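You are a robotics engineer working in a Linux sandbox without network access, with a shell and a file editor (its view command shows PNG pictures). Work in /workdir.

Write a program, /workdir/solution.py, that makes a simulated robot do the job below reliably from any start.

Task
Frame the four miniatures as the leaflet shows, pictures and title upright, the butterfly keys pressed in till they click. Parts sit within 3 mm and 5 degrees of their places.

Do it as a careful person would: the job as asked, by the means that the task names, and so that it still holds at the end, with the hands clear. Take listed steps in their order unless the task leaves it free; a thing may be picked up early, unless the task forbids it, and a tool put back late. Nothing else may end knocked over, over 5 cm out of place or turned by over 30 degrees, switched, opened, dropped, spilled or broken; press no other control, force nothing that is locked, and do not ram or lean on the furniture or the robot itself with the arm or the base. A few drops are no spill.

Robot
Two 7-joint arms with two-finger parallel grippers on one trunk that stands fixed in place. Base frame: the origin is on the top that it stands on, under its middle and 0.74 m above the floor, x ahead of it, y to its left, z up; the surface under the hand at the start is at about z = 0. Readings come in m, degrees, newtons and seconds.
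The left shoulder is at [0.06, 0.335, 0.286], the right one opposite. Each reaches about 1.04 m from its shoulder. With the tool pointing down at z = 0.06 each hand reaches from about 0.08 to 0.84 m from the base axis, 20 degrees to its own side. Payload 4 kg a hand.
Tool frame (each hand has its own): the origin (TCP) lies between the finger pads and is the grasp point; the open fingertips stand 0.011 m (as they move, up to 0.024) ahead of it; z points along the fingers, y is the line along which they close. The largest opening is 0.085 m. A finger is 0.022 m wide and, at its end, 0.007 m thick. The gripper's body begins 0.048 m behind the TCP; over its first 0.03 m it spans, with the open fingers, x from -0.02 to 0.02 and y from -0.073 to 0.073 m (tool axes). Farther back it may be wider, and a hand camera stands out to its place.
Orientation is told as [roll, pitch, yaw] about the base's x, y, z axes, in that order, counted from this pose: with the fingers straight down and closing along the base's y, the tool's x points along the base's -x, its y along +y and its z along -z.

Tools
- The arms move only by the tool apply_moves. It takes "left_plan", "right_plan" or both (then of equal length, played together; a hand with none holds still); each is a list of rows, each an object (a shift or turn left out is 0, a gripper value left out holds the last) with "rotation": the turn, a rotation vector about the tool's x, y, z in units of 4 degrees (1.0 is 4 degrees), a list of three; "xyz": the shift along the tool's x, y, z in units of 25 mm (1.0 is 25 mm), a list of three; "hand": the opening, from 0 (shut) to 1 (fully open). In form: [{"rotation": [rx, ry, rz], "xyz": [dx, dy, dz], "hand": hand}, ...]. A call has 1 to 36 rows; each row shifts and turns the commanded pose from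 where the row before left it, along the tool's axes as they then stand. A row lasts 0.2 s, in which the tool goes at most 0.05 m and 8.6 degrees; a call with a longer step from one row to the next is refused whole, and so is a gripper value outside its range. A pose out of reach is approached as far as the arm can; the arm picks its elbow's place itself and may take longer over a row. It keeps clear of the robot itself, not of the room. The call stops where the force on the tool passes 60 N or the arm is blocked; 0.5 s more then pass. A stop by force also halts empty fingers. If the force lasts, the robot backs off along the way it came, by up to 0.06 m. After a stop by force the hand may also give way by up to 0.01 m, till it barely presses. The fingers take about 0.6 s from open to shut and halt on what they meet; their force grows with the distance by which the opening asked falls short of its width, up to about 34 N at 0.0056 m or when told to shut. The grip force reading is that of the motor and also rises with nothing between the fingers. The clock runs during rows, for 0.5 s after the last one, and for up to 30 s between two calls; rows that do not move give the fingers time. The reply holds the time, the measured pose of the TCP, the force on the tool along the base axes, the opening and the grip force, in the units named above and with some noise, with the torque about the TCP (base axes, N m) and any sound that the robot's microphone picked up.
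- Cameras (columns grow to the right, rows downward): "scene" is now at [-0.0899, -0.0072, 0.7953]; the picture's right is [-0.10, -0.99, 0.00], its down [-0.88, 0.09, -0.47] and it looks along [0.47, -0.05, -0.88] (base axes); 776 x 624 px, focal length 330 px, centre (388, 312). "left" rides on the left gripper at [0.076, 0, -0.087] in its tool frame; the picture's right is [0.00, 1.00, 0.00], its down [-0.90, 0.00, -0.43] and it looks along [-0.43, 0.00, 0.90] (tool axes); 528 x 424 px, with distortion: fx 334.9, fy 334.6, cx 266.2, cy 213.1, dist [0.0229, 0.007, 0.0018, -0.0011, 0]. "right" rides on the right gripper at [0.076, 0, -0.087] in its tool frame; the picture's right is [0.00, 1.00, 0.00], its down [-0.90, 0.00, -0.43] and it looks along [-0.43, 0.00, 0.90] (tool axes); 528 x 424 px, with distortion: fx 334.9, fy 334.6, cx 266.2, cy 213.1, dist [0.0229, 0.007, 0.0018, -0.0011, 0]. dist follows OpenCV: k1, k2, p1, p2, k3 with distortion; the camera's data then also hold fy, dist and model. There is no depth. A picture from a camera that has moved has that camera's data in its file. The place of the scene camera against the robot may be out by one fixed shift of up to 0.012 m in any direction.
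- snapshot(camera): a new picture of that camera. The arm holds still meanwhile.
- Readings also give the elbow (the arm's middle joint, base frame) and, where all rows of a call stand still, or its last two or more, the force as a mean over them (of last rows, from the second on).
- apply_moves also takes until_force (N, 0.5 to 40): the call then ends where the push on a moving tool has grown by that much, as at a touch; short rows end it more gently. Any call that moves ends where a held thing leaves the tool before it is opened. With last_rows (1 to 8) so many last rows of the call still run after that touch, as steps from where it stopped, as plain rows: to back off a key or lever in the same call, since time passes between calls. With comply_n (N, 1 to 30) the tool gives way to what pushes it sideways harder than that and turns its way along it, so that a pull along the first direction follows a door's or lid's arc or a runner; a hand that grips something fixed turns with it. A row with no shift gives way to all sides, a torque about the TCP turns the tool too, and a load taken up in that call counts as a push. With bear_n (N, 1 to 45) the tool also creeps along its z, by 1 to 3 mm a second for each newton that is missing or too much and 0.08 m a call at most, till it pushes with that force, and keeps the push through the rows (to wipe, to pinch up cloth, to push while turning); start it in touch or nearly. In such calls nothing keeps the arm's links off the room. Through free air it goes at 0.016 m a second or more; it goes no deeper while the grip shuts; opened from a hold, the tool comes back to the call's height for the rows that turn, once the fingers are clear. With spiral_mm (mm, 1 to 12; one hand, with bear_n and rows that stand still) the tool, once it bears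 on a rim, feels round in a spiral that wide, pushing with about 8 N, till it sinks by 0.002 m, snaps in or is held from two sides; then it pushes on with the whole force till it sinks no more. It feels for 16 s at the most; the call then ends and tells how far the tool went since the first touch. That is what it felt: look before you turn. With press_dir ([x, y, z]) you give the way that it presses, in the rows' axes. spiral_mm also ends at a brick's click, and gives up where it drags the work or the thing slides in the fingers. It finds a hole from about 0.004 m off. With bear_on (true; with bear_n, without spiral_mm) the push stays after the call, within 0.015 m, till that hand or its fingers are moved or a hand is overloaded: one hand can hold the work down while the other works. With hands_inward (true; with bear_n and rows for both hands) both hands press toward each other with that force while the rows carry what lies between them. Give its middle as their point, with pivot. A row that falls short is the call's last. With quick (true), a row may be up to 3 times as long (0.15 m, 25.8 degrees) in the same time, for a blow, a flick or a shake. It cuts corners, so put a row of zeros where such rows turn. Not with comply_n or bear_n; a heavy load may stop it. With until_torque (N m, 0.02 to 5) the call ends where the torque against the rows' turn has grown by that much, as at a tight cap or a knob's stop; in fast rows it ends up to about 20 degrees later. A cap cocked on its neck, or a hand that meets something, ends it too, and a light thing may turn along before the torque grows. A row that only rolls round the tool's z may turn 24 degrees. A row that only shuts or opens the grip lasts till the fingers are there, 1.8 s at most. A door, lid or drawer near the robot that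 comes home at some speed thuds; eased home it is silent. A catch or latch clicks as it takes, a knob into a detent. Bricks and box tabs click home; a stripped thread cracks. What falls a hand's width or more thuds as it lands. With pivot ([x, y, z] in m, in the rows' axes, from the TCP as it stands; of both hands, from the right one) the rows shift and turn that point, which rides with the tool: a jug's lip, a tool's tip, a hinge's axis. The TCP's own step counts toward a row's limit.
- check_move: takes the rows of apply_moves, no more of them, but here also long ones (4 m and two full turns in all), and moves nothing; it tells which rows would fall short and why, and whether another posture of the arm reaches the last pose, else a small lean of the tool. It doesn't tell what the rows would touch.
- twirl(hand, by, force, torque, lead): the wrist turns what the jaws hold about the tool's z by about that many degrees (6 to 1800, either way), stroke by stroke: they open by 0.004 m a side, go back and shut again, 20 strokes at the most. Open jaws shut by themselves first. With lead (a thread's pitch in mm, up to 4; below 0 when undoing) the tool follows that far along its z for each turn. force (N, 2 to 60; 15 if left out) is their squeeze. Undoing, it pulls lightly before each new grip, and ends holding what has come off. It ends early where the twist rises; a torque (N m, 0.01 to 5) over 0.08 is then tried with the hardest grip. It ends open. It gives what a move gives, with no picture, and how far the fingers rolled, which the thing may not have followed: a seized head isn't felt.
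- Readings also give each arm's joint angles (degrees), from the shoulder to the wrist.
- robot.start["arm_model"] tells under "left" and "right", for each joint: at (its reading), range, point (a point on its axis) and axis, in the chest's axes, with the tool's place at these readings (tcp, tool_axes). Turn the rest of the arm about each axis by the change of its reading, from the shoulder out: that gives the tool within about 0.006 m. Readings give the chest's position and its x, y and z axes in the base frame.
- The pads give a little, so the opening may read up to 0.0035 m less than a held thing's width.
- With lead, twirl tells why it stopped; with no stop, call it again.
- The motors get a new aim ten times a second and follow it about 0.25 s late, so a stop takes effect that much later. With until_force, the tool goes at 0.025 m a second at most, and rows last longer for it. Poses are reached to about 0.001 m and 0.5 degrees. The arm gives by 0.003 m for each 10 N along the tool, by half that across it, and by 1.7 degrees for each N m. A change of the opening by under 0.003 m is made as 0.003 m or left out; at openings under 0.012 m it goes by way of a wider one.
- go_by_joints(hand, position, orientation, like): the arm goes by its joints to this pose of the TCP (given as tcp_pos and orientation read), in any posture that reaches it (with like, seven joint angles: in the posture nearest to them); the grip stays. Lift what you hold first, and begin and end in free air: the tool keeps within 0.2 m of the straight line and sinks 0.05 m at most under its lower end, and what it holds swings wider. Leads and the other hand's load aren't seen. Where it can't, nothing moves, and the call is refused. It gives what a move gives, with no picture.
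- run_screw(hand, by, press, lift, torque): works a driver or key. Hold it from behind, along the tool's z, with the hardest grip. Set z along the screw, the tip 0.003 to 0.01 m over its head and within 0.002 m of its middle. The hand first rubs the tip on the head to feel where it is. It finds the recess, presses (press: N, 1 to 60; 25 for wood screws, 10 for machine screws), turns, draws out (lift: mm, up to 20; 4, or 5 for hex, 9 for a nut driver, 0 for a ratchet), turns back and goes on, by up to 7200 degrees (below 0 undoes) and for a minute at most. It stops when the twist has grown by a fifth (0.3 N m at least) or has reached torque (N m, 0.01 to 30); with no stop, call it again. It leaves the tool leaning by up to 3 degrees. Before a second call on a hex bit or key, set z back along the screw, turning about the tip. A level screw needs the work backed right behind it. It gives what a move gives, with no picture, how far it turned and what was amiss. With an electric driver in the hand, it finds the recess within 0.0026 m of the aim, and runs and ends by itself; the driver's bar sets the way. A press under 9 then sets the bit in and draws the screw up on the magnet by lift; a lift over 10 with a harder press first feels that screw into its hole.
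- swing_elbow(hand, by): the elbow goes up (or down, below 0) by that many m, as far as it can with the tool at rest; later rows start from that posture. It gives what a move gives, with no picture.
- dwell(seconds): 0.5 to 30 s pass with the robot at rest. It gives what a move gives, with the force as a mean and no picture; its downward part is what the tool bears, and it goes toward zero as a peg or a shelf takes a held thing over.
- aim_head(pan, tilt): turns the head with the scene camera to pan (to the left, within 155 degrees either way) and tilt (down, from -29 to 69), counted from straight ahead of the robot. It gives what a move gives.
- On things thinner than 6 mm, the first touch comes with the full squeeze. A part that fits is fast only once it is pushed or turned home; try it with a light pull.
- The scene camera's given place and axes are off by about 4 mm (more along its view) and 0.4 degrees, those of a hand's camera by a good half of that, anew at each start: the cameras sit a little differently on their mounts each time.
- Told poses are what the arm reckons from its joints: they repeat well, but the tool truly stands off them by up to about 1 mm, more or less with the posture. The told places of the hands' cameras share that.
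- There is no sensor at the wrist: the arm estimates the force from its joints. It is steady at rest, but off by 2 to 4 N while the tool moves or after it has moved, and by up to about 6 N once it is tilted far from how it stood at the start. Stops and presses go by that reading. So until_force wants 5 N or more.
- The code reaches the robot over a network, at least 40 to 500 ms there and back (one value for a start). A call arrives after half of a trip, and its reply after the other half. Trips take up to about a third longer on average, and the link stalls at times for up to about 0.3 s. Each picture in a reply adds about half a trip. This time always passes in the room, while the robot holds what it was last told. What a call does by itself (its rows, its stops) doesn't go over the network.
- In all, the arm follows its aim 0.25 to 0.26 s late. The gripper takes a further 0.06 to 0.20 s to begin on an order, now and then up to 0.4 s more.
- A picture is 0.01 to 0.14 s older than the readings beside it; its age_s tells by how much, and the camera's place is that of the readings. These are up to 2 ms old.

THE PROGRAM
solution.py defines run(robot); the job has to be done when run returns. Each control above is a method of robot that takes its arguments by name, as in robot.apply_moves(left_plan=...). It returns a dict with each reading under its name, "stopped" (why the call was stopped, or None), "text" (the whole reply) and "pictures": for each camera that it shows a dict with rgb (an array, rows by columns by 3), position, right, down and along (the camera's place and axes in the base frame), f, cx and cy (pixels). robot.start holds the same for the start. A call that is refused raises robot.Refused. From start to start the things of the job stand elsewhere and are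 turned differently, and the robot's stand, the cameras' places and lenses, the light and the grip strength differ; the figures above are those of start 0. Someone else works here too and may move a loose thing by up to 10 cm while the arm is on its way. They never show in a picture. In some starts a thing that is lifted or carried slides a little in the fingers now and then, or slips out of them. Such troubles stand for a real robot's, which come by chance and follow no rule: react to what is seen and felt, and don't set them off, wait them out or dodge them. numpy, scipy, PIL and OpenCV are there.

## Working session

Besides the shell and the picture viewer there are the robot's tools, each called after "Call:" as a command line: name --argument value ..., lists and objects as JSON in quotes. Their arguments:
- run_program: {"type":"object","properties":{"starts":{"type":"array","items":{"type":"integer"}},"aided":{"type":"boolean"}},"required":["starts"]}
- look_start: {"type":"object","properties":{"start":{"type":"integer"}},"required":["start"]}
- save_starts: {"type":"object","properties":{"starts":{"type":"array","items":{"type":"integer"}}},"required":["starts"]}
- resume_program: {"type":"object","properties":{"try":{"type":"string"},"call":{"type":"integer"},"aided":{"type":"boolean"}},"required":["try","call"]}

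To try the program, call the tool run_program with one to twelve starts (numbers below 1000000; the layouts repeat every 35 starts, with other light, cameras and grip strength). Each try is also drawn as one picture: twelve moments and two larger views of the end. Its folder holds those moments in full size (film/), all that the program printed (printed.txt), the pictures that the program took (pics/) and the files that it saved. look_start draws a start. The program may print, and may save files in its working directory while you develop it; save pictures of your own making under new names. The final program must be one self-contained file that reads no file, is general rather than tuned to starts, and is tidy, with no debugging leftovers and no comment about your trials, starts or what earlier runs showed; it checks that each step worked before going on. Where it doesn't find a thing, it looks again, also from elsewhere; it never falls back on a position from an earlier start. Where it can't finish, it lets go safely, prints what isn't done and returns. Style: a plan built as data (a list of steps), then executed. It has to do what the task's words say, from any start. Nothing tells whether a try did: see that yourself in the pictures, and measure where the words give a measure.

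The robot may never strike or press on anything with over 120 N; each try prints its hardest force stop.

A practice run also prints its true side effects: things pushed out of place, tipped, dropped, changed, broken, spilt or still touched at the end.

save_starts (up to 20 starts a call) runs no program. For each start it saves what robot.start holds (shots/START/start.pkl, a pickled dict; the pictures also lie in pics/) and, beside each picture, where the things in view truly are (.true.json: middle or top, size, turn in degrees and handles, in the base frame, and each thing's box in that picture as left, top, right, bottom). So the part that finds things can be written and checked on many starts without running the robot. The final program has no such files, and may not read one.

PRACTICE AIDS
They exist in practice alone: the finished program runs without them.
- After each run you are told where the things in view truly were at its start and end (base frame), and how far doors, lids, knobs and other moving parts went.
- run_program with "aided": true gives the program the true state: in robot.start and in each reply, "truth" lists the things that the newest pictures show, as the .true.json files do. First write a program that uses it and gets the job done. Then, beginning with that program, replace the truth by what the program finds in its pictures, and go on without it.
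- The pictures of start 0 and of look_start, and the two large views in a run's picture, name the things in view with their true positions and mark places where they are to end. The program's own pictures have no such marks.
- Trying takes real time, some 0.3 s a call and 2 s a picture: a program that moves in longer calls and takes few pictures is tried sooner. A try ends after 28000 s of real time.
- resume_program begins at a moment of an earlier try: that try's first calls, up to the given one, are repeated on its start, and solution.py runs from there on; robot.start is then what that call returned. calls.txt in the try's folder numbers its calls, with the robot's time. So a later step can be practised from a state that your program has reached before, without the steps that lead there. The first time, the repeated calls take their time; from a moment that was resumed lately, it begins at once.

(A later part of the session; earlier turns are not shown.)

```bash
cd /workdir && cat parts/d_arms.py parts/e_kinds.py parts/f_motion.py
```

```text
# ---------------------------------------------------------------- the arms

HANDS = ('left', 'right')
SIDE = {'left': 1, 'right': -1}
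JOINT_SIGNS = {'left': np.array([-1, 1, 1, 1, 1, 1, 1]), 'right': np.array([1, 1, -1, 1, -1, 1, -1])}
UPPER_ARM, FOREARM, WRIST_TO_TCP = 420.8, 314.4, 309.5
JOINT_LOW = np.array([-165, 5, -165, 10, -165, 8, -165])
JOINT_HIGH = np.array([165, 120, 165, 141, 165, 112, 165])
SWIVELS = (20, 0, 40, -20, 60)
DOWN = pose(pitch=180)
FULL_OPENING = 85.0
SAFE_HEIGHT = 54.0


def other(hand):
    return HANDS[1 - HANDS.index(hand)]


def shoulder(hand):
    return np.array([60.0, 330.0 * SIDE[hand], 286.0])


def fingertip(opening):
    """How far the fingertips stand ahead of the TCP."""
    return float(np.interp(opening, (0, 14, 32, 42, 56, 68, 85), (23.6, 24.1, 23.1, 22.0, 19.6, 16.5, 10.7)))


def finger_solids(opening):
    """The corners of both fingers' pads, backings and links in the tool's frame."""
    tip, inner = fingertip(opening), opening / 2
    return [box((-reach, reach), (side * (inner + near), side * (inner + far)), (back, front))
            for side in (1, -1) for reach, near, far, back, front in
            ((11, 0, 7, tip - 38, tip), (8, 7, 13, tip - 38, tip - 4), (15, 0, 25, -60, tip - 32), (20, 8, 75, -65, tip - 50))]


def bend(turn, lean):
    return pose(pitch=lean, yaw=turn)[:3, :3]


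def arm_at(hand, joints):
    """The elbow's place and the tool's pose at these joint angles."""
    a = joints * JOINT_SIGNS[hand]
    upper = bend(a[0], a[1])
    fore = upper @ bend(a[2], a[3])
    elbow = shoulder(hand) + UPPER_ARM * upper[:, 2]
    T = np.eye(4)
    T[:3, :3] = fore @ bend(a[4], a[5]) @ bend(a[6] + 180, 0)
    T[:3, 3] = elbow + FOREARM * fore[:, 2] + WRIST_TO_TCP * T[:3, 2]
    return elbow, T


def joints_for(hand, T, swivel):
    """The joint angles for a tool pose with the elbow swung outward by `swivel`, or None."""
    reach = T[:3, 3] - WRIST_TO_TCP * T[:3, 2] - shoulder(hand)
    length = np.linalg.norm(reach)
    if not 200 < length < UPPER_ARM + FOREARM:
        return None
    axis = reach / length
    up = np.array([0, 0, 1]) - axis * axis[2]
    up /= np.linalg.norm(up)
    outward = SIDE[hand] * np.array([-axis[1], axis[0], 0]) / np.hypot(axis[0], axis[1])
    ahead = (UPPER_ARM ** 2 - FOREARM ** 2 + length ** 2) / (2 * length)
    swing = math.radians(swivel)
    elbow = axis * ahead + math.sqrt(UPPER_ARM ** 2 - ahead ** 2) * (up * math.cos(swing) + outward * math.sin(swing))
    angles, axes = [], np.eye(3)
    for link in (elbow, reach - elbow, T[:3, 2]):
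        x, y, z = axes.T @ link
        angles += [math.degrees(math.atan2(y, x)), math.degrees(math.atan2(math.hypot(x, y), z))]
        axes = axes @ bend(*angles[-2:])
    x, y, _ = axes.T @ -T[:3, 0]
    joints = np.array(angles + [math.degrees(math.atan2(y, x))]) * JOINT_SIGNS[hand]
    return joints if np.all((joints >= JOINT_LOW) & (joints <= JOINT_HIGH)) else None


def balls_between(a, b, radius):
    count = max(2, math.ceil(math.dist(a, b) / radius) + 1)
    return np.column_stack([np.linspace(a, b, count), np.full(count, radius)])


def moved_balls(T, balls):
    return np.column_stack([carry(T, balls[:, :3]), balls[:, 3]])


def hand_balls(opening):
    """Balls (x, y, z, radius) in the tool's frame that cover the hand, its camera and the wrist."""
    tip, inner = fingertip(opening), opening / 2
    halves = [(0, inner + 5, tip - 10, 12), (0, inner + 9, tip - 34, 17), (0, 42 + inner / 5, -52, 23), (42, 22, -152, 30)]
    return np.array([(x, side * y, z, radius) for x, y, z, radius in halves for side in (1, -1)]
                    + [(0, 0, -65, 30), (0, 0, -105, 42), (76, 0, -98, 28), (45, 0, -120, 25)]
                    + [(0, 0, z, 47) for z in (-155, -205, -255, -305)])


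def arm_balls(hand, elbow, T, tool_balls):
    """Balls round the tool, then round the forearm and the outer part of the upper arm."""
    wrist = T[:3, 3] - WRIST_TO_TCP * T[:3, 2]
    return np.vstack([moved_balls(T, tool_balls), balls_between(wrist, elbow, 50),
                      balls_between(elbow, (elbow + 2 * shoulder(hand)) / 3, 52)])


MAST = np.vstack([balls_between((0, 0, 10), (0, 0, 70), 50), balls_between((-85, 0, 105), (48, 0, 105), 28),
                  balls_between((-10, 0, 115), (-100, 0, 770), 34), [(-95, 0, 800, 70)]])


def base_balls(hand):
    x, y, z = shoulder(hand)
    return np.vstack([balls_between((x, y, 10), (x, y, 220), 50), [(x, y, z, 68)]])


def parked(hand):
    """The pose and joint angles in which an arm waits, high and out at its own side."""
    outward = pose(*shoulder(hand)[:2], yaw=70 * SIDE[hand])
    T = outward @ pose(390, 0, 370, yaw=180) @ DOWN
    return T, joints_for(hand, T, 0)


class Room:
    """What an arm has to keep clear of while the other one waits."""

    def __init__(self, board, leaflet, waiting=None, pan=0.0):
        self.board, self.leaflet = board, leaflet
        self.robot = {}
        for hand in HANDS:
            idle = other(hand)
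            elbow, T = arm_at(idle, parked(idle)[1] if waiting is None else waiting[idle])
            self.robot[hand] = np.vstack([moved_balls(pose(yaw=pan), MAST), base_balls(hand), base_balls(idle),
                                          arm_balls(idle, elbow, T, hand_balls(FULL_OPENING))])

    def clearance(self, hand, joints, tool_balls, shift=0.0):
        elbow, T = arm_at(hand, joints)
        T[:3, 3] += shift
        balls = arm_balls(hand, elbow, T, tool_balls)
        centres, fixed = balls[:, :3], self.robot[hand]
        gaps = [(np.linalg.norm(centres[:, None] - fixed[:, :3], axis=2) - fixed[:, 3]).min(axis=1)]
        x, y, z = carry(inv(self.leaflet), centres).T
        solids = [(abs(x) - 210, 0.47 * z - 0.88 * (y + 12), z - 265)]
        x, y, z = carry(inv(self.board), centres).T
        solids += [(670 - abs(x), z - 270), (530 - abs(x), 270 - y, z - 220), (440 - y,)]  # bench ends, back corners, wall
        gaps += [np.linalg.norm(np.maximum(solid, 0), axis=0) for solid in solids]
        return (np.min(gaps, axis=0) - balls[:, 3]).min()

    def posture(self, hand, poses, tool_balls):
        """The cost and the joint angles at the first pose of the best way to reach all these poses."""
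        best = (math.inf, None)
        for rank, swivel in enumerate(SWIVELS):
            cost, found = 0.5 * rank, []
            for T in poses:
                joints = joints_for(hand, T, swivel) if cost < best[0] else None
                gap = -1 if joints is None else self.clearance(hand, joints, tool_balls)
                if gap < 2:
                    break
                slack = np.minimum(joints - JOINT_LOW, JOINT_HIGH - joints) / (25, 8, 25, 12, 25, 10, 25)
                cost += 4 * max(0, 1 - gap / 25) + 1.5 * np.maximum(0, 1 - slack).sum()
                found.append(joints)
            if len(found) == len(poses) and cost < best[0]:
                best = (cost, found[0])
        return best

    def passable(self, hand, start, goal, tool_balls):
        """Whether the arm can turn its joints evenly from one (pose, joints) to another."""
        (A, from_joints), (B, to_joints) = start, goal
        error = A[:3, 3] - arm_at(hand, from_joints)[1][:3, 3]
        bottom = [(moved_balls(T, tool_balls) @ (0, 0, 1, -1)).min() for T in (A, B)]
        room = min(12, *(self.clearance(hand, q, tool_balls, e) - 3 for q, e in ((from_joints, error), (to_joints, 0))))
        for share in np.linspace(0, 1, 4 + int(abs(to_joints - from_joints).max() / 8))[1:-1]:
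            joints, shift = from_joints + (to_joints - from_joints) * share, error * (1 - share)
            T = pose(*shift) @ arm_at(hand, joints)[1]
            if ((moved_balls(T, tool_balls) @ (0, 0, 1, -1)).min() < min(SAFE_HEIGHT, min(bottom) - 3)
                    or T[2, 3] < min(A[2, 3], B[2, 3]) - 30
                    or math.dist(T[:3, 3], A[:3, 3] + (B[:3, 3] - A[:3, 3]) * share) > 140
                    or self.clearance(hand, joints, tool_balls, shift) < room):
                return False
        return True

    def route(self, hand, start, goal, tool_balls, lift=0, depth=3):
        """The stops (pose, joints) on a free way to the goal, or None; `lift` asks for a detour."""
        if not lift and self.passable(hand, start, goal, tool_balls):
            return [goal]
        middle = (start[1] + goal[1]) / 2
        T = arm_at(hand, middle)[1]
        T[2, 3] = (start[0][2, 3] + goal[0][2, 3]) / 2 + lift
        inward = (self.board[:3, 3] - T[:3, 3]) * (1, 1, 0)
        tried = 0
        for rise, pull in ((8, 0), (60, 0), (8, 0.4), (140, 0), (60, 0.7), (240, 0), (140, 0.7), (330, 0.3)) if depth else ():
            via = pose(*(inward * pull + (0, 0, rise))) @ T
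            options = [q for q in (joints_for(hand, via, swivel) for swivel in SWIVELS)
                       if q is not None and self.clearance(hand, q, tool_balls) > 15]
            if options and tried < 3:
                tried += 1
                stop = (via, min(options, key=lambda q: abs(q - middle).sum()))
                first = self.route(hand, start, stop, tool_balls, 0, depth - 1)
                second = first and self.route(hand, stop, goal, tool_balls, 0, depth - 1)
                if second:
                    return first + second
        return None


# ---------------------------------------------------------------- parts and how to hold them

@dataclass(frozen=True, eq=False)
class Kind:
    name: str
    shape: Prism
    colour: str
    width: float            # between the fingers
    spins: tuple            # turns of the hand about the part in which it can be gripped
    tips: tuple             # heights of the fingertips above the part's underside, best first
    offsets: tuple          # places along the part at which it can be gripped, best first
    max_tilt: float
    period: int             # the turn after which its outline repeats
    look: tuple             # shift of the tool, in its own axes, from the grip to the look
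    hover: tuple            # from the seat to where it is measured: backward, inward, up
    entry: float            # height above the seat at which it first meets the frame
    stop: float = 0.0       # height above the seat at which it is let go
    turns: tuple = (0,)     # turns in which it may sit


MINIATURES = {colour: Kind(f'{colour} miniature', MINIATURE, colour, 56, (0, 90, 180, 270), (5, 7.5), (0, 9, -9), 20,
                           90, (0, 0, -95), (0, 0, 55), 3) for colour in ('green', 'yellow', 'red', 'blue')}
MOULDINGS = Kind('moulding', MOULDING, 'dark wood', 32, (0, 180), (8, 13), (10, 25, 45, -15), 40,
                 360, (15, 0, -130), (15, 50, 48), 10)
KEYS = Kind('butterfly key', KEY, 'pale wood', 22, (90, 270), (6, 7.5), (0,), 20,
            180, (0, 0, -80), (25, 0, 37), 12, stop=6.5, turns=(0, 180))
TITLE = Kind('title plate', PLATE, 'brass', 18, (0, 180), (2.5,), (0, 14, -14), 20,
             180, (0, 0, -80), (35, 30, 28), 9)
TILT_COST = {0: 0, 10: 2, 20: 4, -10: 5, 30: 6, -20: 9, 40: 10}


@dataclass(eq=False)
class Part:
    """What is believed about a loose part."""
    kind: Kind
    pose: np.ndarray
    pinned: bool = None     # None until a moulding has been seen from near


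@dataclass
class Grasp:
    hand: str
    tool: np.ndarray        # the tool's pose in the part's frame
    opening: float          # of the fingers as they come down
    turn: int = 0           # of the part in its seat
    cost: float = math.inf
    joints: np.ndarray = None


def grip_pose(width, spin, tilt, offset, tip):
    """The tool's pose in a part's frame, with the lowest corner of the fingers at height `tip`."""
    height = tip + 11 * abs(math.sin(math.radians(tilt)))
    return pose(yaw=spin) @ pose(-offset, 0, height, pitch=tilt) @ DOWN @ pose(z=-fingertip(width))


def finger_overlap(T, width, opening, obstacles):
    """How deep the fingers at pose T reach into the nearby (prism, pose) obstacles."""
    tip = fingertip(width)
    points = carry(T, np.vstack([box((-11, 0, 11), side * np.array([width / 2 + 1, opening / 2 + 7]), [tip]) for side in (1, -1)]
                                + [box((-8, 8), (-opening / 2 - 13, opening / 2 + 13), [tip - 4])]))
    worst = 0.0
    for prism, place in obstacles:
        if math.dist(place[:2, 3], T[:2, 3]) < prism.radius + 80:
            local = carry(inv(place), points)
            worst = max(worst, np.minimum(prism.depth(local) + 1.5, prism.height + 1 - local[:, 2]).max())
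    return worst


def load_balls(kind, tool):
    """Balls in the tool's frame round a held part."""
    radius = kind.shape.height / 2
    ends = kind.shape.outline[:, 0].max() - radius
    return moved_balls(inv(tool), balls_between((-ends, 0, radius), (ends, 0, radius), radius))


def hover_pose(kind, seat, tool):
    """Where the tool holds a part so that the camera sees both the part and its seat."""
    backward, inward, up = kind.hover
    T = seat @ tool
    ahead = T[:3, 0] * (1, 1, 0)
    return pose(*(-backward * ahead / np.linalg.norm(ahead) + inward * seat[:3, 1] + (0, 0, up))) @ T


def choose_grasp(room, part, seat, obstacles, joints_now, busy):
    """The cheapest grasp with which one hand can take the part and put it at `seat`, or None."""
    kind, options = part.kind, []
    for spin, tilt, (rank, offset) in itertools.product(kind.spins, TILT_COST, enumerate(kind.offsets)):
        if abs(tilt) <= kind.max_tilt:
            variants = []
            for (place, tip), (narrow, gap) in itertools.product(enumerate(kind.tips), enumerate((13, 7))):
                tool = grip_pose(kind.width, spin, tilt, offset, tip)
                overlap = finger_overlap(part.pose @ tool, kind.width, kind.width + gap, obstacles)
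                variants.append((TILT_COST[tilt] + 2 * rank + 1.5 * place + narrow + (10 + 3 * overlap) * (overlap > 0),
                                 tool, kind.width + gap))
            options.append(min(variants, key=lambda variant: variant[0]))
    best = None
    for (base, tool, opening), hand in itertools.product(sorted(options, key=lambda option: option[0]), HANDS):
        cost = base + 2 * (hand != busy)
        if best and cost >= best.cost:
            continue
        grip, balls = part.pose @ tool, hand_balls(opening)
        pick, at_pick = room.posture(hand, [grip @ pose(*kind.look), grip], balls)
        for turn in kind.turns if at_pick is not None else ():
            goal = seat @ pose(yaw=turn)
            place, at_place = room.posture(hand, [hover_pose(kind, goal, tool), goal @ tool], balls)
            if at_place is not None:
                total = cost + pick + place + (abs(at_pick - joints_now[hand]).max() + abs(at_place - at_pick).max()) / 100
                if not best or total < best.cost:
                    best = Grasp(hand, tool, opening, turn, total, at_pick)
    return best


# ---------------------------------------------------------------- moving

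class Trouble(Exception):
    """A step went wrong; it may be tried again."""


class Arms:
    """The robot's controls in mm and poses.  One hand works while the other is parked."""

    def __init__(self, robot):
        self.robot, self.reading = robot, robot.start
        self.mount = {hand: np.eye(4) for hand in HANDS}
        self.room = None
        self.hand = None    # the one at work
        self.aim = None     # its commanded pose, from which rows count
        self.load = None    # (kind, the tool's pose in the part's frame) of what it holds

    @property
    def tool(self):
        position, angles = self.reading[f'{self.hand}_tcp_pos'], self.reading[f'{self.hand}_orientation']
        return pose(*(1000 * np.array(position)), *angles) @ DOWN

    @property
    def opening(self):
        return 1000 * self.reading[f'{self.hand}_grip_width']

    @property
    def joints(self):
        return {hand: np.array(self.reading[f'{hand}_joint angles']) for hand in HANDS}

    @property
    def balls(self):
        return np.vstack([hand_balls(self.opening)] + ([load_balls(*self.load)] if self.load else []))

    def look(self):
        view = View(self.robot.snapshot(camera=self.hand)['pictures'][self.hand], self.mount[self.hand])
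        for corners in finger_solids(self.opening):
            view.hide(carry(self.tool, corners))
        return view

    def note(self, reply):
        """Takes in a reply; tells whether the call was stopped."""
        self.reading = reply
        if reply['stopped']:
            self.aim = self.tool
        if self.load and self.opening < self.load[0].width - 5:
            kind, self.load = self.load[0], None
            raise Trouble(f'the {kind.name} slipped out of the fingers')
        return bool(reply['stopped'])

    def play(self, rows, **options):
        return self.note(self.robot.apply_moves(**{f'{self.hand}_plan': rows}, **options))

    def move(self, *poses, stride=30.0, opening=None, **options):
        """Goes straight through these poses; tells whether it was stopped on the way."""
        rows, path = [], [self.aim]
        for goal in poses:
            distance, angle = apart(path[-1], goal)
            for left in range(max(1, math.ceil(distance / stride), math.ceil(angle / 6)), 0, -1):
                now, then = path[-1], between(path[-1], goal, 1 / left)
                rows.append({'xyz': ((inv(now) @ then)[:3, 3] / 25).tolist(),
                             'rotation': (turn_between(now, then) / 4).tolist()})
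                path.append(then)
        if opening is not None:
            rows[0]['hand'] = min(1.0, opening / FULL_OPENING)
        for first in range(0, len(rows), 36):
            if self.play(rows[first:first + 36], **options):
                if 'as much as was asked' in self.reading['stopped']:
                    self.aim = nearest_on(path[first:first + 37], self.tool[:3, 3])
                return True
        self.aim = path[-1]
        return False

    def feel(self, *poses, force=8.0):
        """Goes slowly through these poses; tells whether it met something."""
        return self.move(*poses, stride=3.0, until_force=force)

    def set_fingers(self, opening):
        self.play([{'hand': float(np.clip(opening / FULL_OPENING, 0, 1))}, {'xyz': [0, 0, 0]}])

    def rise(self, height=SAFE_HEIGHT + 6):
        """Lifts the hand straight up till it and its load are this far above the bench."""
        missing = height - (moved_balls(self.tool, self.balls) @ (0, 0, 1, -1)).min()
        if missing > 3:
            self.move(raised(self.aim, min(missing, 12)), raised(self.aim, missing), stride=15)

    def travel(self, goal, joints=None):
        """Takes the working hand through free air to a pose."""
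        if joints is None:
            joints = self.room.posture(self.hand, [goal], self.balls)[1]
        if joints is None:
            raise Trouble('a pose is out of reach')
        self.rise()
        for lift in (0, 30, 120, 240):
            stops = self.room.route(self.hand, (self.tool, self.joints[self.hand]), (goal, joints), self.balls, lift)
            try:
                for T, like in stops or ():
                    orientation = Rotation.from_matrix((T @ DOWN)[:3, :3]).as_euler('xyz', degrees=True)
                    if self.note(self.robot.go_by_joints(hand=self.hand, position=(T[:3, 3] / 1000).tolist(),
                                                         orientation=orientation.tolist(), like=like.tolist())):
                        raise Trouble('the arm was stopped on its way')
                    self.aim = T
            except self.robot.Refused:
                continue
            if stops:
                return
        raise Trouble('there is no free way for the arm')

    def park(self):
        if self.hand:
            self.travel(*parked(self.hand))
        self.hand = None

    def use(self, hand):
        if hand != self.hand:
            self.park()
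            self.hand = hand
            self.aim = self.tool
```

```bash
cd /workdir && cat parts/g_job.py; cat dev/hooks.py dev/util.py dev/build.py dev/ed.py; ls dev runs shots
```

```text
# ---------------------------------------------------------------- telling parts apart

def upright(view, kind, T):
    """The pose turned so that its y points to the top of the picture or title."""
    if kind.shape is MINIATURE:
        def sky(T):
            across = np.arange(-24, 25, 2.0)
            return view.brightness(T, across, np.arange(12, 25, 2.0), 12).mean() - view.brightness(T, across, np.arange(-24, -11, 2.0), 12).mean()
        return max((T @ pose(yaw=turn) for turn in (0, 90, 180, 270)), key=sky)
    if kind is TITLE:
        def word_gap(T):
            return view.brightness(T, np.arange(-7.6, -6, 0.4), np.arange(-2, 2.1, 0.5), 9).mean()
        return max((T, T @ pose(yaw=180)), key=word_gap)
    return T


def has_pins(view, T):
    tints = [view.coloured('gold', view.project(carry(T @ place, box((-1, 0, 1), (-1, 0, 1), (27, 31))))) for _, place in PINS]
    return bool(np.mean(tints) > 0.25)


def spot(view, kind, centre, half, floor=0.0):
    """The parts of this kind that a near picture shows lying at height `floor` round `centre`."""
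    step, turn = max(1.0, kind.shape.radius / 50), min(10, round(300 / kind.shape.radius))
    found = []
    for score, T in sweep(view, kind.shape, kind.colour, centre, (half, half), step, range(0, kind.period, turn), floor, 3):
        if score > 0.45:
            sighting = refine(view, kind.shape, T)
            if sighting.support > 0.5 and colour_share(view, kind.shape, kind.colour, sighting.pose) > 0.4:
                found.append(sighting)
    return found


# ---------------------------------------------------------------- the job

@dataclass(eq=False)
class Place:
    """One part's place in the finished frame."""
    name: str
    kind: Kind
    seat: np.ndarray    # in the board's frame
    pinned: bool = False


class Job:
    def __init__(self, robot):
        self.robot, self.arms = robot, Arms(robot)
        self.board = {}     # its pose as each hand's camera measures it
        self.loose = []
        self.filled = []
        self.scene = None

    # ---- finding things

    def scene_view(self):
        """A new scene picture, shifted so that the frame shows where the hands have found it."""
        view = View(self.robot.snapshot(camera='scene')['pictures']['scene'])
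        if self.board:
            known = raised(next(iter(self.board.values())), -BOARD.height)
            score, T = sweep(view, BOARD, 'black', known[:2, 3], (30, 30), 2, [yaw_of(known)], count=1)[0]
            if not self.filled and score > 1:
                self.scene_shift = pose(*(known[:2, 3] - refine(view, BOARD, T, spread=0).pose[:2, 3]))
            view.pose = self.scene_shift @ view.pose
        return view

    def find_frame(self):
        """Finds the frame and the leaflet roughly, and parks the arms."""
        self.scene_shift = pose()
        view = self.scene_view()
        score, board = sweep(view, BOARD, 'black', (350, 0), (150, 400), 4, range(-135, -45, 5), count=1)[0]
        if score < 1.0:
            raise Trouble('the frame back is not to be seen')
        board = raised(refine(view, BOARD, board, spread=0).pose, BOARD.height)
        leaflet = self.find_leaflet(view, board)
        for hand in HANDS:
            self.arms.room = Room(board, leaflet, self.arms.joints)
            self.arms.use(hand)
            self.arms.park()
        self.arms.room = Room(board, leaflet)

    @staticmethod
    def find_leaflet(view, board):
        return sweep(view, LEAFLET_FOOT, 'paper', board[:2, 3] + (240, 0), (90, 150), 3, range(-110, -69, 2), count=1)[0][1]

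    def calibrate(self, hand):
        """Finds how the hand's camera really sits, and the board's pose, from two opposite views of the pegs."""
        arms, rough = self.arms, self.arms.room.board
        arms.use(hand)
        centres, seen = np.array([carry(T, (0, 0, 5)) for T in PEGS]), []
        pairs = [[rough @ pose(yaw=yaw + turn) @ pose(-25, 0, 175, pitch=tilt) @ DOWN for turn in (0, 180)]
                 for tilt in (0, 10) for yaw in (0, 90, 180, 270)]

        def effort(pair):
            (first, a), (second, b) = (arms.room.posture(hand, [T], arms.balls) for T in pair)
            return math.inf if a is None or b is None else first + second + (abs(a - arms.joints[hand]).max() + abs(a - b).max()) / 100

        for T in min(pairs, key=effort):
            arms.travel(T)
            view = arms.look()
            guess = sweep(view, BOARD, 'black', rough[:2, 3], (40, 40), 2, yaw_of(rough) + np.arange(-4, 5, 2), count=1)[0][1]
            pegs = refine(view, Group((PEG, T) for T in PEGS), raised(guess, BOARD.height), (5, 5, 6, 1, 1, 3), 3)
            if pegs.support < 0.55:
                raise Trouble('the pegs are not to be seen')
            pixels = view.project(carry(pegs.pose, centres))
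            seen.append((view, pixels, view.shows(pixels)))

        def misses(x):
            board = rough @ pose(x[6], x[7], yaw=x[8])
            return np.concatenate([(view.pixels(carry(inv(view.told @ pose(*x[:6])) @ board, centres)) - pixels)[shown].ravel() / 0.25
                                   for view, pixels, shown in seen] + [x / (4, 4, 5, 0.3, 0.3, 0.3, 30, 30, 5)])

        x = least_squares(misses, np.zeros(9)).x
        arms.mount[hand], self.board[hand] = pose(*x[:6]), rough @ pose(x[6], x[7], yaw=x[8])
        arms.room = Room(self.board[hand], arms.room.leaflet)

    def survey(self):
        """Lists the loose parts that the scene camera sees with both arms out of the way."""
        self.arms.park()
        view, board = self.scene_view(), self.arms.room.board
        leaflet = self.find_leaflet(view, board)
        self.arms.room = Room(board, leaflet)
        view.hide(carry(raised(board, -BOARD.height), JIG_BASE.corners), 1)
        view.hide(carry(leaflet, [(x, y, z) for x in (-210, 210) for y, z in ((-12, 0), (130, 265))]), 1)
        self.loose = []
        for kind, step, turn, least in ([(MOULDINGS, 3, 4, 0.68)] + [(kind, 3, 10, 0.82) for kind in MINIATURES.values()]
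                                        + [(TITLE, 2, 8, 0.7), (KEYS, 2, 30, 0.9)]):
            count = sum(place.kind is kind and place not in self.filled for place in PLACES)
            for score, T in sweep(view, kind.shape, kind.colour, (370, board[1, 3]), (340, 500), step,
                                  range(0, kind.period, turn), count=count) if count else ():
                if score > least:
                    self.loose.append(Part(kind, refine(view, kind.shape, T, (4, 4, 0.05, 0.02, 0.02, 15), 0).pose))
                    view.hide(carry(T, kind.shape.corners), 1)

    def inspect(self, kind, centre, half=125):
        """Renews, from a hand's picture, the list of loose parts of this kind; returns those that show well."""
        view, jig = self.arms.look(), raised(self.arms.room.board, -BOARD.height)
        found = [s for s in spot(view, kind, centre, half) if JIG_BASE.depth([carry(inv(jig), s.pose[:3, 3])])[0] < 0]
        self.loose = [part for part in self.loose if part.kind is not kind
                      or all(math.dist(part.pose[:2, 3], s.pose[:2, 3]) > 25 for s in found)]
        clear = []
        for sighting in found:
            self.loose.append(Part(kind, sighting.pose))
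            if sighting.seen > 0.75:
                clear.append(self.loose[-1])
                clear[-1].pose = upright(view, kind, sighting.pose)
                clear[-1].pinned = kind is MOULDINGS and has_pins(view, sighting.pose)
        return clear

    def obstacles(self, but=None):
        board = self.arms.room.board
        jig = raised(board, -BOARD.height)
        return ([(JIG_BASE, jig), (JIG_RIM, jig), (BOARD, jig)]
                + [(place.kind.shape, board @ place.seat) for place in self.filled]
                + [(part.kind.shape, part.pose) for part in self.loose if part is not but])

    # ---- taking a part

    def grasp_for(self, part, seat):
        return choose_grasp(self.arms.room, part, seat, self.obstacles(part), self.arms.joints, self.arms.hand)

    def candidates(self, place):
        return [part for part in self.loose if part.kind is place.kind and part.pinned in (None, place.pinned)]

    def select(self, place):
        """The loose part that suits this place best, with an eye on the places still to fill."""
        if not self.candidates(place):
            self.survey()
        parts = self.candidates(place)
        if not parts:
            raise Trouble(f'no {place.kind.name} is to be seen')
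        parts = [part for part in parts if part.pinned] or parts
        if len(parts) == 1:
            return parts[0]
        places = [place] + [p for p in PLACES if p is not place and p not in self.filled and (p.kind, p.pinned) == (place.kind, place.pinned)]
        grasps = [[self.grasp_for(part, self.arms.room.board @ p.seat) for part in parts] for p in places[:len(parts)]]
        return parts[linear_sum_assignment([[grasp.cost if grasp else 60 for grasp in row] for row in grasps])[1][0]]

    def approach(self, place):
        """Brings a hand over a part for this place and looks at it; returns the part and the grasp."""
        arms, part, clear = self.arms, None, []
        for _ in range(12):
            part = part or self.select(place)
            grasp = self.grasp_for(part, arms.room.board @ place.seat)
            if not grasp:
                raise Trouble(f'the {part.kind.name} is out of reach')
            look = part.pose @ grasp.tool @ pose(*part.kind.look)
            if part in clear and grasp.hand == arms.hand:
                distance, angle = apart(arms.tool, look)
                if distance < 30 and angle < 25 and abs(grasp.joints - arms.joints[arms.hand]).max() < 60:
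                    return part, grasp
            arms.use(grasp.hand)
            if arms.opening < FULL_OPENING - 5:
                arms.set_fingers(FULL_OPENING)
            arms.travel(look, grasp.joints)
            self.loose.remove(part)
            expected, clear = part.pose[:2, 3], self.inspect(part.kind, part.pose[:2, 3])
            near = [p for p in self.candidates(place) if math.dist(p.pose[:2, 3], expected) < 130]
            part = min(near, key=lambda p: math.dist(p.pose[:2, 3], expected), default=None)
        raise Trouble(f'no {place.kind.name} could be made out from near')

    def pick(self, part, grasp):
        arms, kind, grip = self.arms, part.kind, part.pose @ grasp.tool
        arms.move(raised(grip, kind.shape.height + 18), opening=grasp.opening)
        if arms.feel(raised(grip, kind.shape.height + 8), grip) and arms.tool[2, 3] - grip[2, 3] > 2:
            raise Trouble(f'the fingers met something over the {kind.name}')
        arms.set_fingers(kind.width - 8)
        if not -4.5 < arms.opening - kind.width < 2:
            raise Trouble(f'the fingers did not close on the {kind.name}')
        error = inv(grasp.tool) @ inv(part.pose) @ arms.tool
        arms.load = (kind, grasp.tool @ pose(error[0, 3], 0, error[2, 3], pitch=turn_between(pose(), error)[1]))
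        self.loose.remove(part)
        arms.rise()

    # ---- putting it in

    def landmarks(self, place):
        """What is measured to find a place, as a shape in the board's frame."""
        if place.kind is KEYS:
            return Group((MOULDING_TOP, p.seat) for p in self.filled
                         if p.kind is MOULDINGS and math.dist(p.seat[:2, 3], place.seat[:2, 3]) < 110)
        if place.kind is TITLE:
            return Group([(MOULDING_TOP, BOTTOM.seat)] + [(pin, BOTTOM.seat @ T) for pin, T in PINS])
        sides = [p.seat for p in self.filled if p.kind is MOULDINGS]
        return Group((PEG, T) for T in PEGS if all(math.dist(T[:2, 3], side[:2, 3]) > 55 for side in sides))

    def find_seat(self, view, place):
        marks = Group([(self.landmarks(place), inv(place.seat))])
        return refine(view, marks, self.board[self.arms.hand] @ place.seat, (3, 3, 0.7, 0.15, 0.15, 1))

    def measure(self, place):
        """Measures the held part and its seat in one picture; returns the seat."""
        arms, (kind, held) = self.arms, self.arms.load
        view = arms.look()
        part = refine(view, kind.shape, arms.tool @ inv(held), (2, 2, 0.15, 0.2, 0.2, 1.5))
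        if part.support < 0.45:
            raise Trouble(f'the {kind.name} is not square in the fingers')
        arms.load = (kind, inv(part.pose) @ arms.tool)
        view.hide(carry(part.pose, kind.shape.corners))
        seat = self.find_seat(view, place)
        if seat.support < 0.4:
            raise Trouble(f'the place of the {place.name} cannot be made out')
        return seat.pose

    def insert(self, place, seat):
        """Lowers the held part into its seat; returns how high it stays above where it should be."""
        arms, (kind, held) = self.arms, self.arms.load
        aside = pose(y=-2.5) if kind is MOULDINGS else pose()
        arms.move(raised(seat @ aside @ held, min(kind.hover[2], kind.entry + 20)))
        arms.feel(raised(seat @ aside @ held, kind.entry + 4), raised(seat @ held, kind.entry + 3),
                  raised(seat @ held, kind.stop or -4))
        return carry(inv(seat) @ arms.tool @ inv(held), (0, 0, 0))[2] - kind.stop

    def let_go(self):
        arms = self.arms
        kind, arms.load = arms.load[0], None
        arms.set_fingers(kind.width + 5)
        arms.move(raised(arms.aim, 12), raised(arms.aim, 35), stride=12)

    def fit(self, place):
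        """Takes a part to its place in the frame."""
        arms, kind = self.arms, place.kind
        part, grasp = self.approach(place)
        self.pick(part, grasp)
        turn = pose(yaw=grasp.turn)
        seat = self.board[arms.hand] @ place.seat @ turn
        hover = hover_pose(kind, seat, grasp.tool)
        arms.travel(hover, arms.room.posture(arms.hand, [hover, seat @ grasp.tool], hand_balls(grasp.opening))[1])
        seat = self.measure(place) @ turn
        height = self.insert(place, seat)
        print(place.name, 'height', round(height, 2))
        if height > 1.6:
            arms.play([{'xyz': [0, 0, 0]}] * 3, bear_n=15, spiral_mm=4, press_dir=(-arms.tool[2, :3]).tolist())
            arms.aim = arms.tool
            print(arms.reading['text'][-300:])
        elif kind is TITLE:
            arms.feel(raised(arms.aim, -10), force=20)
        self.let_go()
        self.filled.append(place)
        self.seat = seat
        arms.move(seat @ grasp.tool @ pose(*kind.look), opening=FULL_OPENING)
        view = arms.look()
        found = refine(view, kind.shape, raised(seat, kind.stop), (3, 3, 3, 2, 2, 5))
        print(place.name, 'off', np.round((inv(seat) @ found.pose)[:3, 3], 2), round(found.support, 2))

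    def press(self, place):
        arms = self.arms
        top = raised(self.seat, KEY.height)
        T = top @ pose(yaw=yaw_of(inv(top) @ arms.tool @ DOWN)) @ DOWN @ pose(z=-fingertip(0))
        arms.move(raised(T, 20), opening=0)
        arms.set_fingers(0)
        for force in (6, 12, 20, 30, 40):
            arms.feel(raised(T, -16), force=force)
            print('press', force, round(arms.tool[2, 3] - T[2, 3], 2), arms.reading['text'].split('head pan')[1][20:].replace('the commanded pose now lies on the row', '')[:200])
        arms.move(raised(T, 50), opening=85)
        arms.look()


BOTTOM = Place('pinned moulding', MOULDINGS, pose(0, -96), pinned=True)
PICTURES = [Place(MINIATURES[colour].name, MINIATURES[colour], pose(x, y))
            for colour, x, y in (('green', -36, 36), ('yellow', 36, 36), ('red', -36, -36), ('blue', 36, -36))]
SIDES = [Place(f'{name} moulding', MOULDINGS, pose(yaw=turn) @ BOTTOM.seat)
         for name, turn in (('right', 90), ('top', 180), ('left', 270))]
CORNERS = [Place(f'{name} key', KEYS, pose(yaw=turn) @ pose(96.4, 96.4, 10, yaw=-45))
           for name, turn in (('top right', 0), ('top left', 90), ('bottom left', 180), ('bottom right', 270))]
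NAMEPLATE = Place('title plate', TITLE, raised(BOTTOM.seat, MOULDING.height))
PLACES = PICTURES + [BOTTOM] + SIDES + CORNERS + [NAMEPLATE]

PLAN = ([(Job.find_frame,), (Job.calibrate, 'left'), (Job.survey,), (Job.calibrate, 'right')]
        + [(Job.fit, place) for place in PICTURES + [BOTTOM] + SIDES]
        + [(action, place) for place in CORNERS for action in (Job.fit, Job.press)]
        + [(Job.fit, NAMEPLATE)])


def run(robot):
    job = Job(robot)
    try:
        for action, *arguments in PLAN:
            action(job, *arguments)
    except Trouble as trouble:
        print('not done:', trouble)
    job.arms.park()
# ======== development hooks (not part of the final program)
import pickle as _pickle, time as _time, traceback as _tb, builtins as _bi, sys as _sys
_LOG=[]; _TXT=[]
def _vec(T): return np.round(np.r_[T[:3,3],Rotation.from_matrix(T[:3,:3]).as_euler('xyz',degrees=True)],2).tolist()
def _log(*a): _TXT.append(' '.join(str(x) for x in a))
def print(*a): _log('>>',*a); _bi.print(*a)
class _Rec:
    def __init__(s,robot): s._r=robot; s.start=robot.start; s.Refused=robot.Refused; s.n=0; s.keep('start',{},robot.start)
    def keep(s,name,kw,r):
        r=dict(r); r['pictures']={k:{a:b for a,b in p.items() if a!='rgb'} for k,p in (r.get('pictures') or {}).items()}; _LOG.append((s.n,name,kw,r))
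    def __getattr__(s,name):
        def call(**kw):
            s.n+=1; t=_time.time()
            try: r=getattr(s._r,name)(**kw)
            except s._r.Refused as e:
                _LOG.append((s.n,name,kw,str(e))); _log(s.n,name,'REFUSED',e); raise
            s.keep(name,kw,r)
            h=kw.get('hand') or ('left' if 'left_plan' in kw else 'right')
            if 'time_s' in r and name!='snapshot':
                extra={k:v for k,v in r.items() if not k.startswith(('left','right','chest','head','time','text','pictures','truth','stopped'))}
                opt={k:v for k,v in kw.items() if k in('until_force','bear_n','spiral_mm')}
                _log(s.n,name[:5],h[0],opt or '','t',r['time_s'],np.round(np.array(r[h+'_tcp_pos'])*1000,1).tolist(),r[h+'_orientation'],'F',r[h+'_wrist_force'],'w',round(r[h+'_grip_width']*1000,1),r[h+'_finger_force'],np.round(r[h+'_joint angles']).astype(int).tolist(),(r['stopped'] or '').replace('the force on the tool changed by as much as was asked; the commanded pose now lies on the row\'s line, as far along as the tool got','touch'),extra or '')
            else: _log(s.n,name,kw.get('camera',''))
            return r
        return call
_refine=refine
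_vinit=View.__init__
def _vi(s,*a,**k): _vinit(s,*a,**k); s.n=_LOG[-1][0]
View.__init__=_vi
_NAMES={id(v):k for k,v in list(globals().items()) if isinstance(v,(Prism,Round))}
def _spec(s):
    return _NAMES.get(id(s)) or ([(_spec(m),T) for m,T in s.members] if isinstance(s,Group) else ('round',s.rings))
_SEEN=[]
def refine(view,shape,guess,*a,**k):
    s=_refine(view,shape,guess,*a,**k); _SEEN.append(dict(n=view.n,cam=view.pose,free=np.packbits(view.free),shape=_spec(shape),guess=guess,args=a,kw=k,pose=s.pose,support=s.support,seen=s.seen,who=_sys._getframe(1).f_code.co_name))
    _log('     fit',_NAMES.get(id(shape),'group'),_vec(s.pose),'d',_vec(inv(guess)@s.pose),'sup %.2f seen %.2f'%(s.support,s.seen)); return s
_run=run
def run(robot):
    t=_time.time(); rec=_Rec(robot)
    try: _run(rec)
    except Exception: print('CRASH',_tb.format_exc())
    finally:
        last=[r for _,_,_,r in _LOG if isinstance(r,dict) and 'time_s' in r][-1]
        _bi.print('calls',rec.n,'sim',last['time_s'],'real',round(_time.time()-t))
        open('log.txt','w').write('\n'.join(_TXT)+'\n'); _pickle.dump(_LOG,open('log.pkl','wb')); _pickle.dump(_SEEN,open('fits.pkl','wb'))
import sys,json,pickle,glob,os,time
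sys.path.insert(0,'/workdir/dev')
import numpy as np,cv2
np.set_printoptions(precision=2,suppress=True,linewidth=200)
import src as S
from src import *
def loadpic(f):
    p=json.load(open(f[:-4]+'.json')); p['rgb']=cv2.imread(f)[...,::-1].copy(); return p
def vec(T):
    return np.r_[T[:3,3],Rotation.from_matrix(T[:3,:3]).as_euler('xyz',degrees=True)]
def truth(s):
    T={}
    for f in glob.glob(f'/workdir/shots/{s}/pics/*.true.json'):
        for t in json.load(open(f))['things']: T[(t['name'],tuple(t['centre']))]=t
    return list(T.values())
def tpose(t):
    return pose(t['centre'][0]*1000,t['centre'][1]*1000,t['foot_top_z'][0]*1000,yaw=t['yaw']+(45 if 'key' in t['name'] else 0))
def overlay(view,items,scale=2,crop=None):
    im=cv2.resize(view.image[...,::-1].astype(np.uint8),None,fx=scale,fy=scale,interpolation=cv2.INTER_CUBIC)
    m=cv2.resize(view.free,None,fx=scale,fy=scale,interpolation=cv2.INTER_NEAREST)
    cs,_=cv2.findContours(m,cv2.RETR_LIST,cv2.CHAIN_APPROX_SIMPLE); cv2.drawContours(im,cs,-1,(255,0,255),1)
    for shape,T,col in items:
        P,_,w=shape.edges(carry(inv(T),view.pose[:3,3]))
        for p in (view.project(carry(T,P))+.5)*scale-.5: cv2.circle(im,(int(round(p[0])),int(round(p[1]))),1 if scale>1 else 0,col,-1)
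    if crop is not None:
        (x,y),r=crop; x=int(x*scale);y=int(y*scale); r=int(r*scale)
        im=cv2.copyMakeBorder(im,r,r,r,r,0)[max(y,0):max(y,0)+2*r,max(x,0):max(x,0)+2*r]
    return im
def montage(ims,cols,f='/tmp/m.png'):
    h=max(i.shape[0] for i in ims); w=max(i.shape[1] for i in ims)
    W=np.zeros((h*((len(ims)+cols-1)//cols),w*cols,3),np.uint8)
    for i,im in enumerate(ims): W[h*(i//cols):h*(i//cols)+im.shape[0],w*(i%cols):w*(i%cols)+im.shape[1]]=im
    cv2.imwrite(f,W)
import glob,sys
src=''.join(open(f).read() for f in sorted(glob.glob('/workdir/parts/*.py'))).rstrip()+'\n'
open('/workdir/dev/src.py','w').write(src)
if len(sys.argv)>1:
    if sys.argv[1]=='dev': src+='\n\n'+''.join(open('/workdir/dev/'+f).read() for f in ['hooks.py']+sys.argv[2:])
    open('/workdir/solution.py','w').write(src)
print(src.count('\n'),'lines')
def sub(f,*pairs):
    f='/workdir/'+f; s=open(f).read()
    for a,b in zip(pairs[::2],pairs[1::2]):
        assert s.count(a)==1,(f,s.count(a),a); s=s.replace(a,b)
    open(f,'w').write(s)
def cut(f,a,b,new):
    f='/workdir/'+f; s=open(f).read(); assert s.count(a)==1,(f,a,s.count(a)); i=s.index(a); j=s.index(b,i+1) if b else len(s)
    open(f,'w').write(s[:i]+new+s[j:])
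dev:
build.py
ed.py
hooks.py
kin0.py
lib0.py
lib1.py
mont.py
ortho0.py
src.py
util.py

runs:
002_start1
003_start0
004_start0
005_start0
006_start13
007_start0
008_start0
008_start1
008_start4

shots:
0
1
10
11
12
13
14
15
16
17
18
19
2
3
4
5
6
7
8
9
```

View /workdir/start0/pics/000_scene.png

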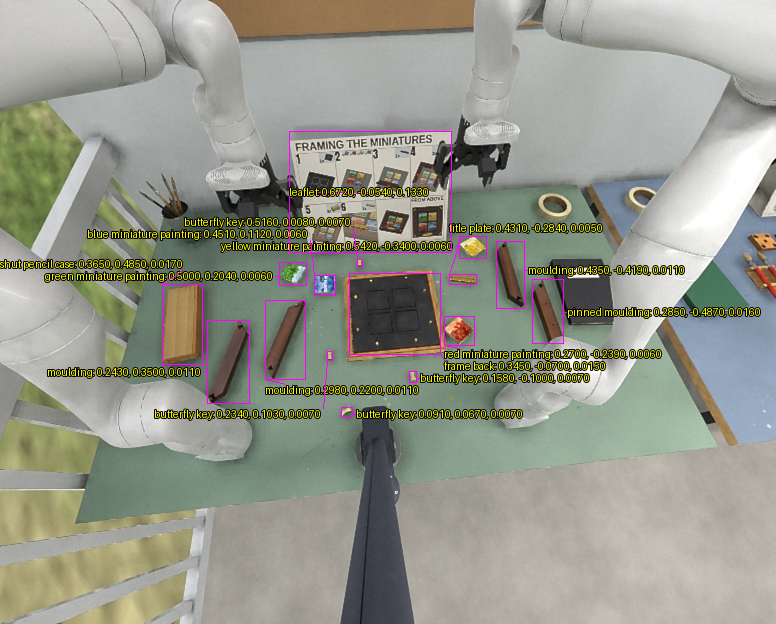

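```bash
cd /workdir && ls runs/007_start0 runs/007_start0/pics | head -80; tail -30 runs/007_start0/log.txt; tail -5 runs/007_start0/calls.txt; nproc; free -g
```

```text
runs/007_start0:
calls.txt
film
film.png
log.pkl
log.txt
pics
printed.txt
solution.py

runs/007_start0/pics:
000_left.json
000_left.png
000_right.json
000_right.png
000_scene.json
000_scene.png
001_scene.json
001_scene.png
009_left.json
009_left.png
012_left.json
012_left.png
016_scene.json
016_scene.png
020_right.json
020_right.png
023_right.json
023_right.png
025_right.json
025_right.png
029_right.json
029_right.png
037_right.json
037_right.png
048_right.json
048_right.png
050_right.json
050_right.png
058_right.json
058_right.png
069_right.json
069_right.png
076_left.json
076_left.png
083_left.json
083_left.png
094_left.json
094_left.png
096_left.json
096_left.png
103_left.json
103_left.png
114_left.json
114_left.png
116_left.json
116_left.png
122_right.json
122_right.png
131_right.json
131_right.png
141_right.json
141_right.png
143_right.json
143_right.png
150_right.json
150_right.png
160_right.json
160_right.png
162_right.json
162_right.png
169_right.json
169_right.png
179_right.json
179_right.png
181_right.json
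181_right.png
184_right.json
184_right.png
190_right.json
  File "solution.py", line 1098, in run
    action(job, *arguments)
    ~~~~~~^^^^^^^^^^^^^^^^^
  File "solution.py", line 1061, in fit
    seat = self.find_seat(view, place).pose @ turn
           ~~~~~~~~~~~~~~^^^^^^^^^^^^^
  File "solution.py", line 1008, in find_seat
    return refine(view, marks, self.board[self.arms.hand] @ place.seat, (3, 3, 0.7, 0.15, 0.15, 1))
  File "solution.py", line 1133, in refine
    s=_refine(view,shape,guess,*a,**k); _SEEN.append((len(_LOG)-1,view,shape,guess,s))
  File "solution.py", line 314, in refine
    fits = [fit_edges(view, shape, guess, np.array(sigma, float), np.array([x, y, 0, 0, 0, 0.0])) for x, y in starts]
            ~~~~~~~~~^^^^^^^^^^^^^^^^^^^^^^^^^^^^^^^^^^^^^^^^^^^^^^^^^^^^^^^^^^^^^^^^^^^^^^^^^^^^
  File "solution.py", line 289, in fit_edges
    points, normal, found, weight, strength, seen = view.trace(shape, start @ pose(*x), reach)
                                                    ~~~~~~~~~~^^^^^^^^^^^^^^^^^^^^^^^^^^^^^^^^
  File "solution.py", line 253, in trace
    points, along, weight = shape.edges(inv(T)[:3, 3])
                            ~~~~~~~~~~~^^^^^^^^^^^^^^^
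  File "solution.py", line 139, in edges
    found = [(T, *shape.edges(carry(inv(T), eye))) for shape, T in self.members]
                  ~~~~~~~~~~~^^^^^^^^^^^^^^^^^^^^
  File "solution.py", line 140, in edges
    return (np.vstack([carry(T, points) for T, points, _, _ in found]),
            ~~~~~~~~~^^^^^^^^^^^^^^^^^^^^^^^^^^^^^^^^^^^^^^^^^^^^^^^^^
    return _nx.concatenate(arrs, 0, dtype=dtype, casting=casting)
           ~~~~~~~~~~~~~~~^^^^^^^^^^^^^^^^^^^^^^^^^^^^^^^^^^^^^^^
ValueError: need at least one array to concatenate

161 349.4 s apply_moves
162 350.9 s apply_moves
163 352.3 s apply_moves
164 353.8 s apply_moves
165 354.1 s snapshot
2
               total        used        free      shared  buff/cache   available
Mem:               3           0           3           0           0           3
Swap:              0           0           0
```

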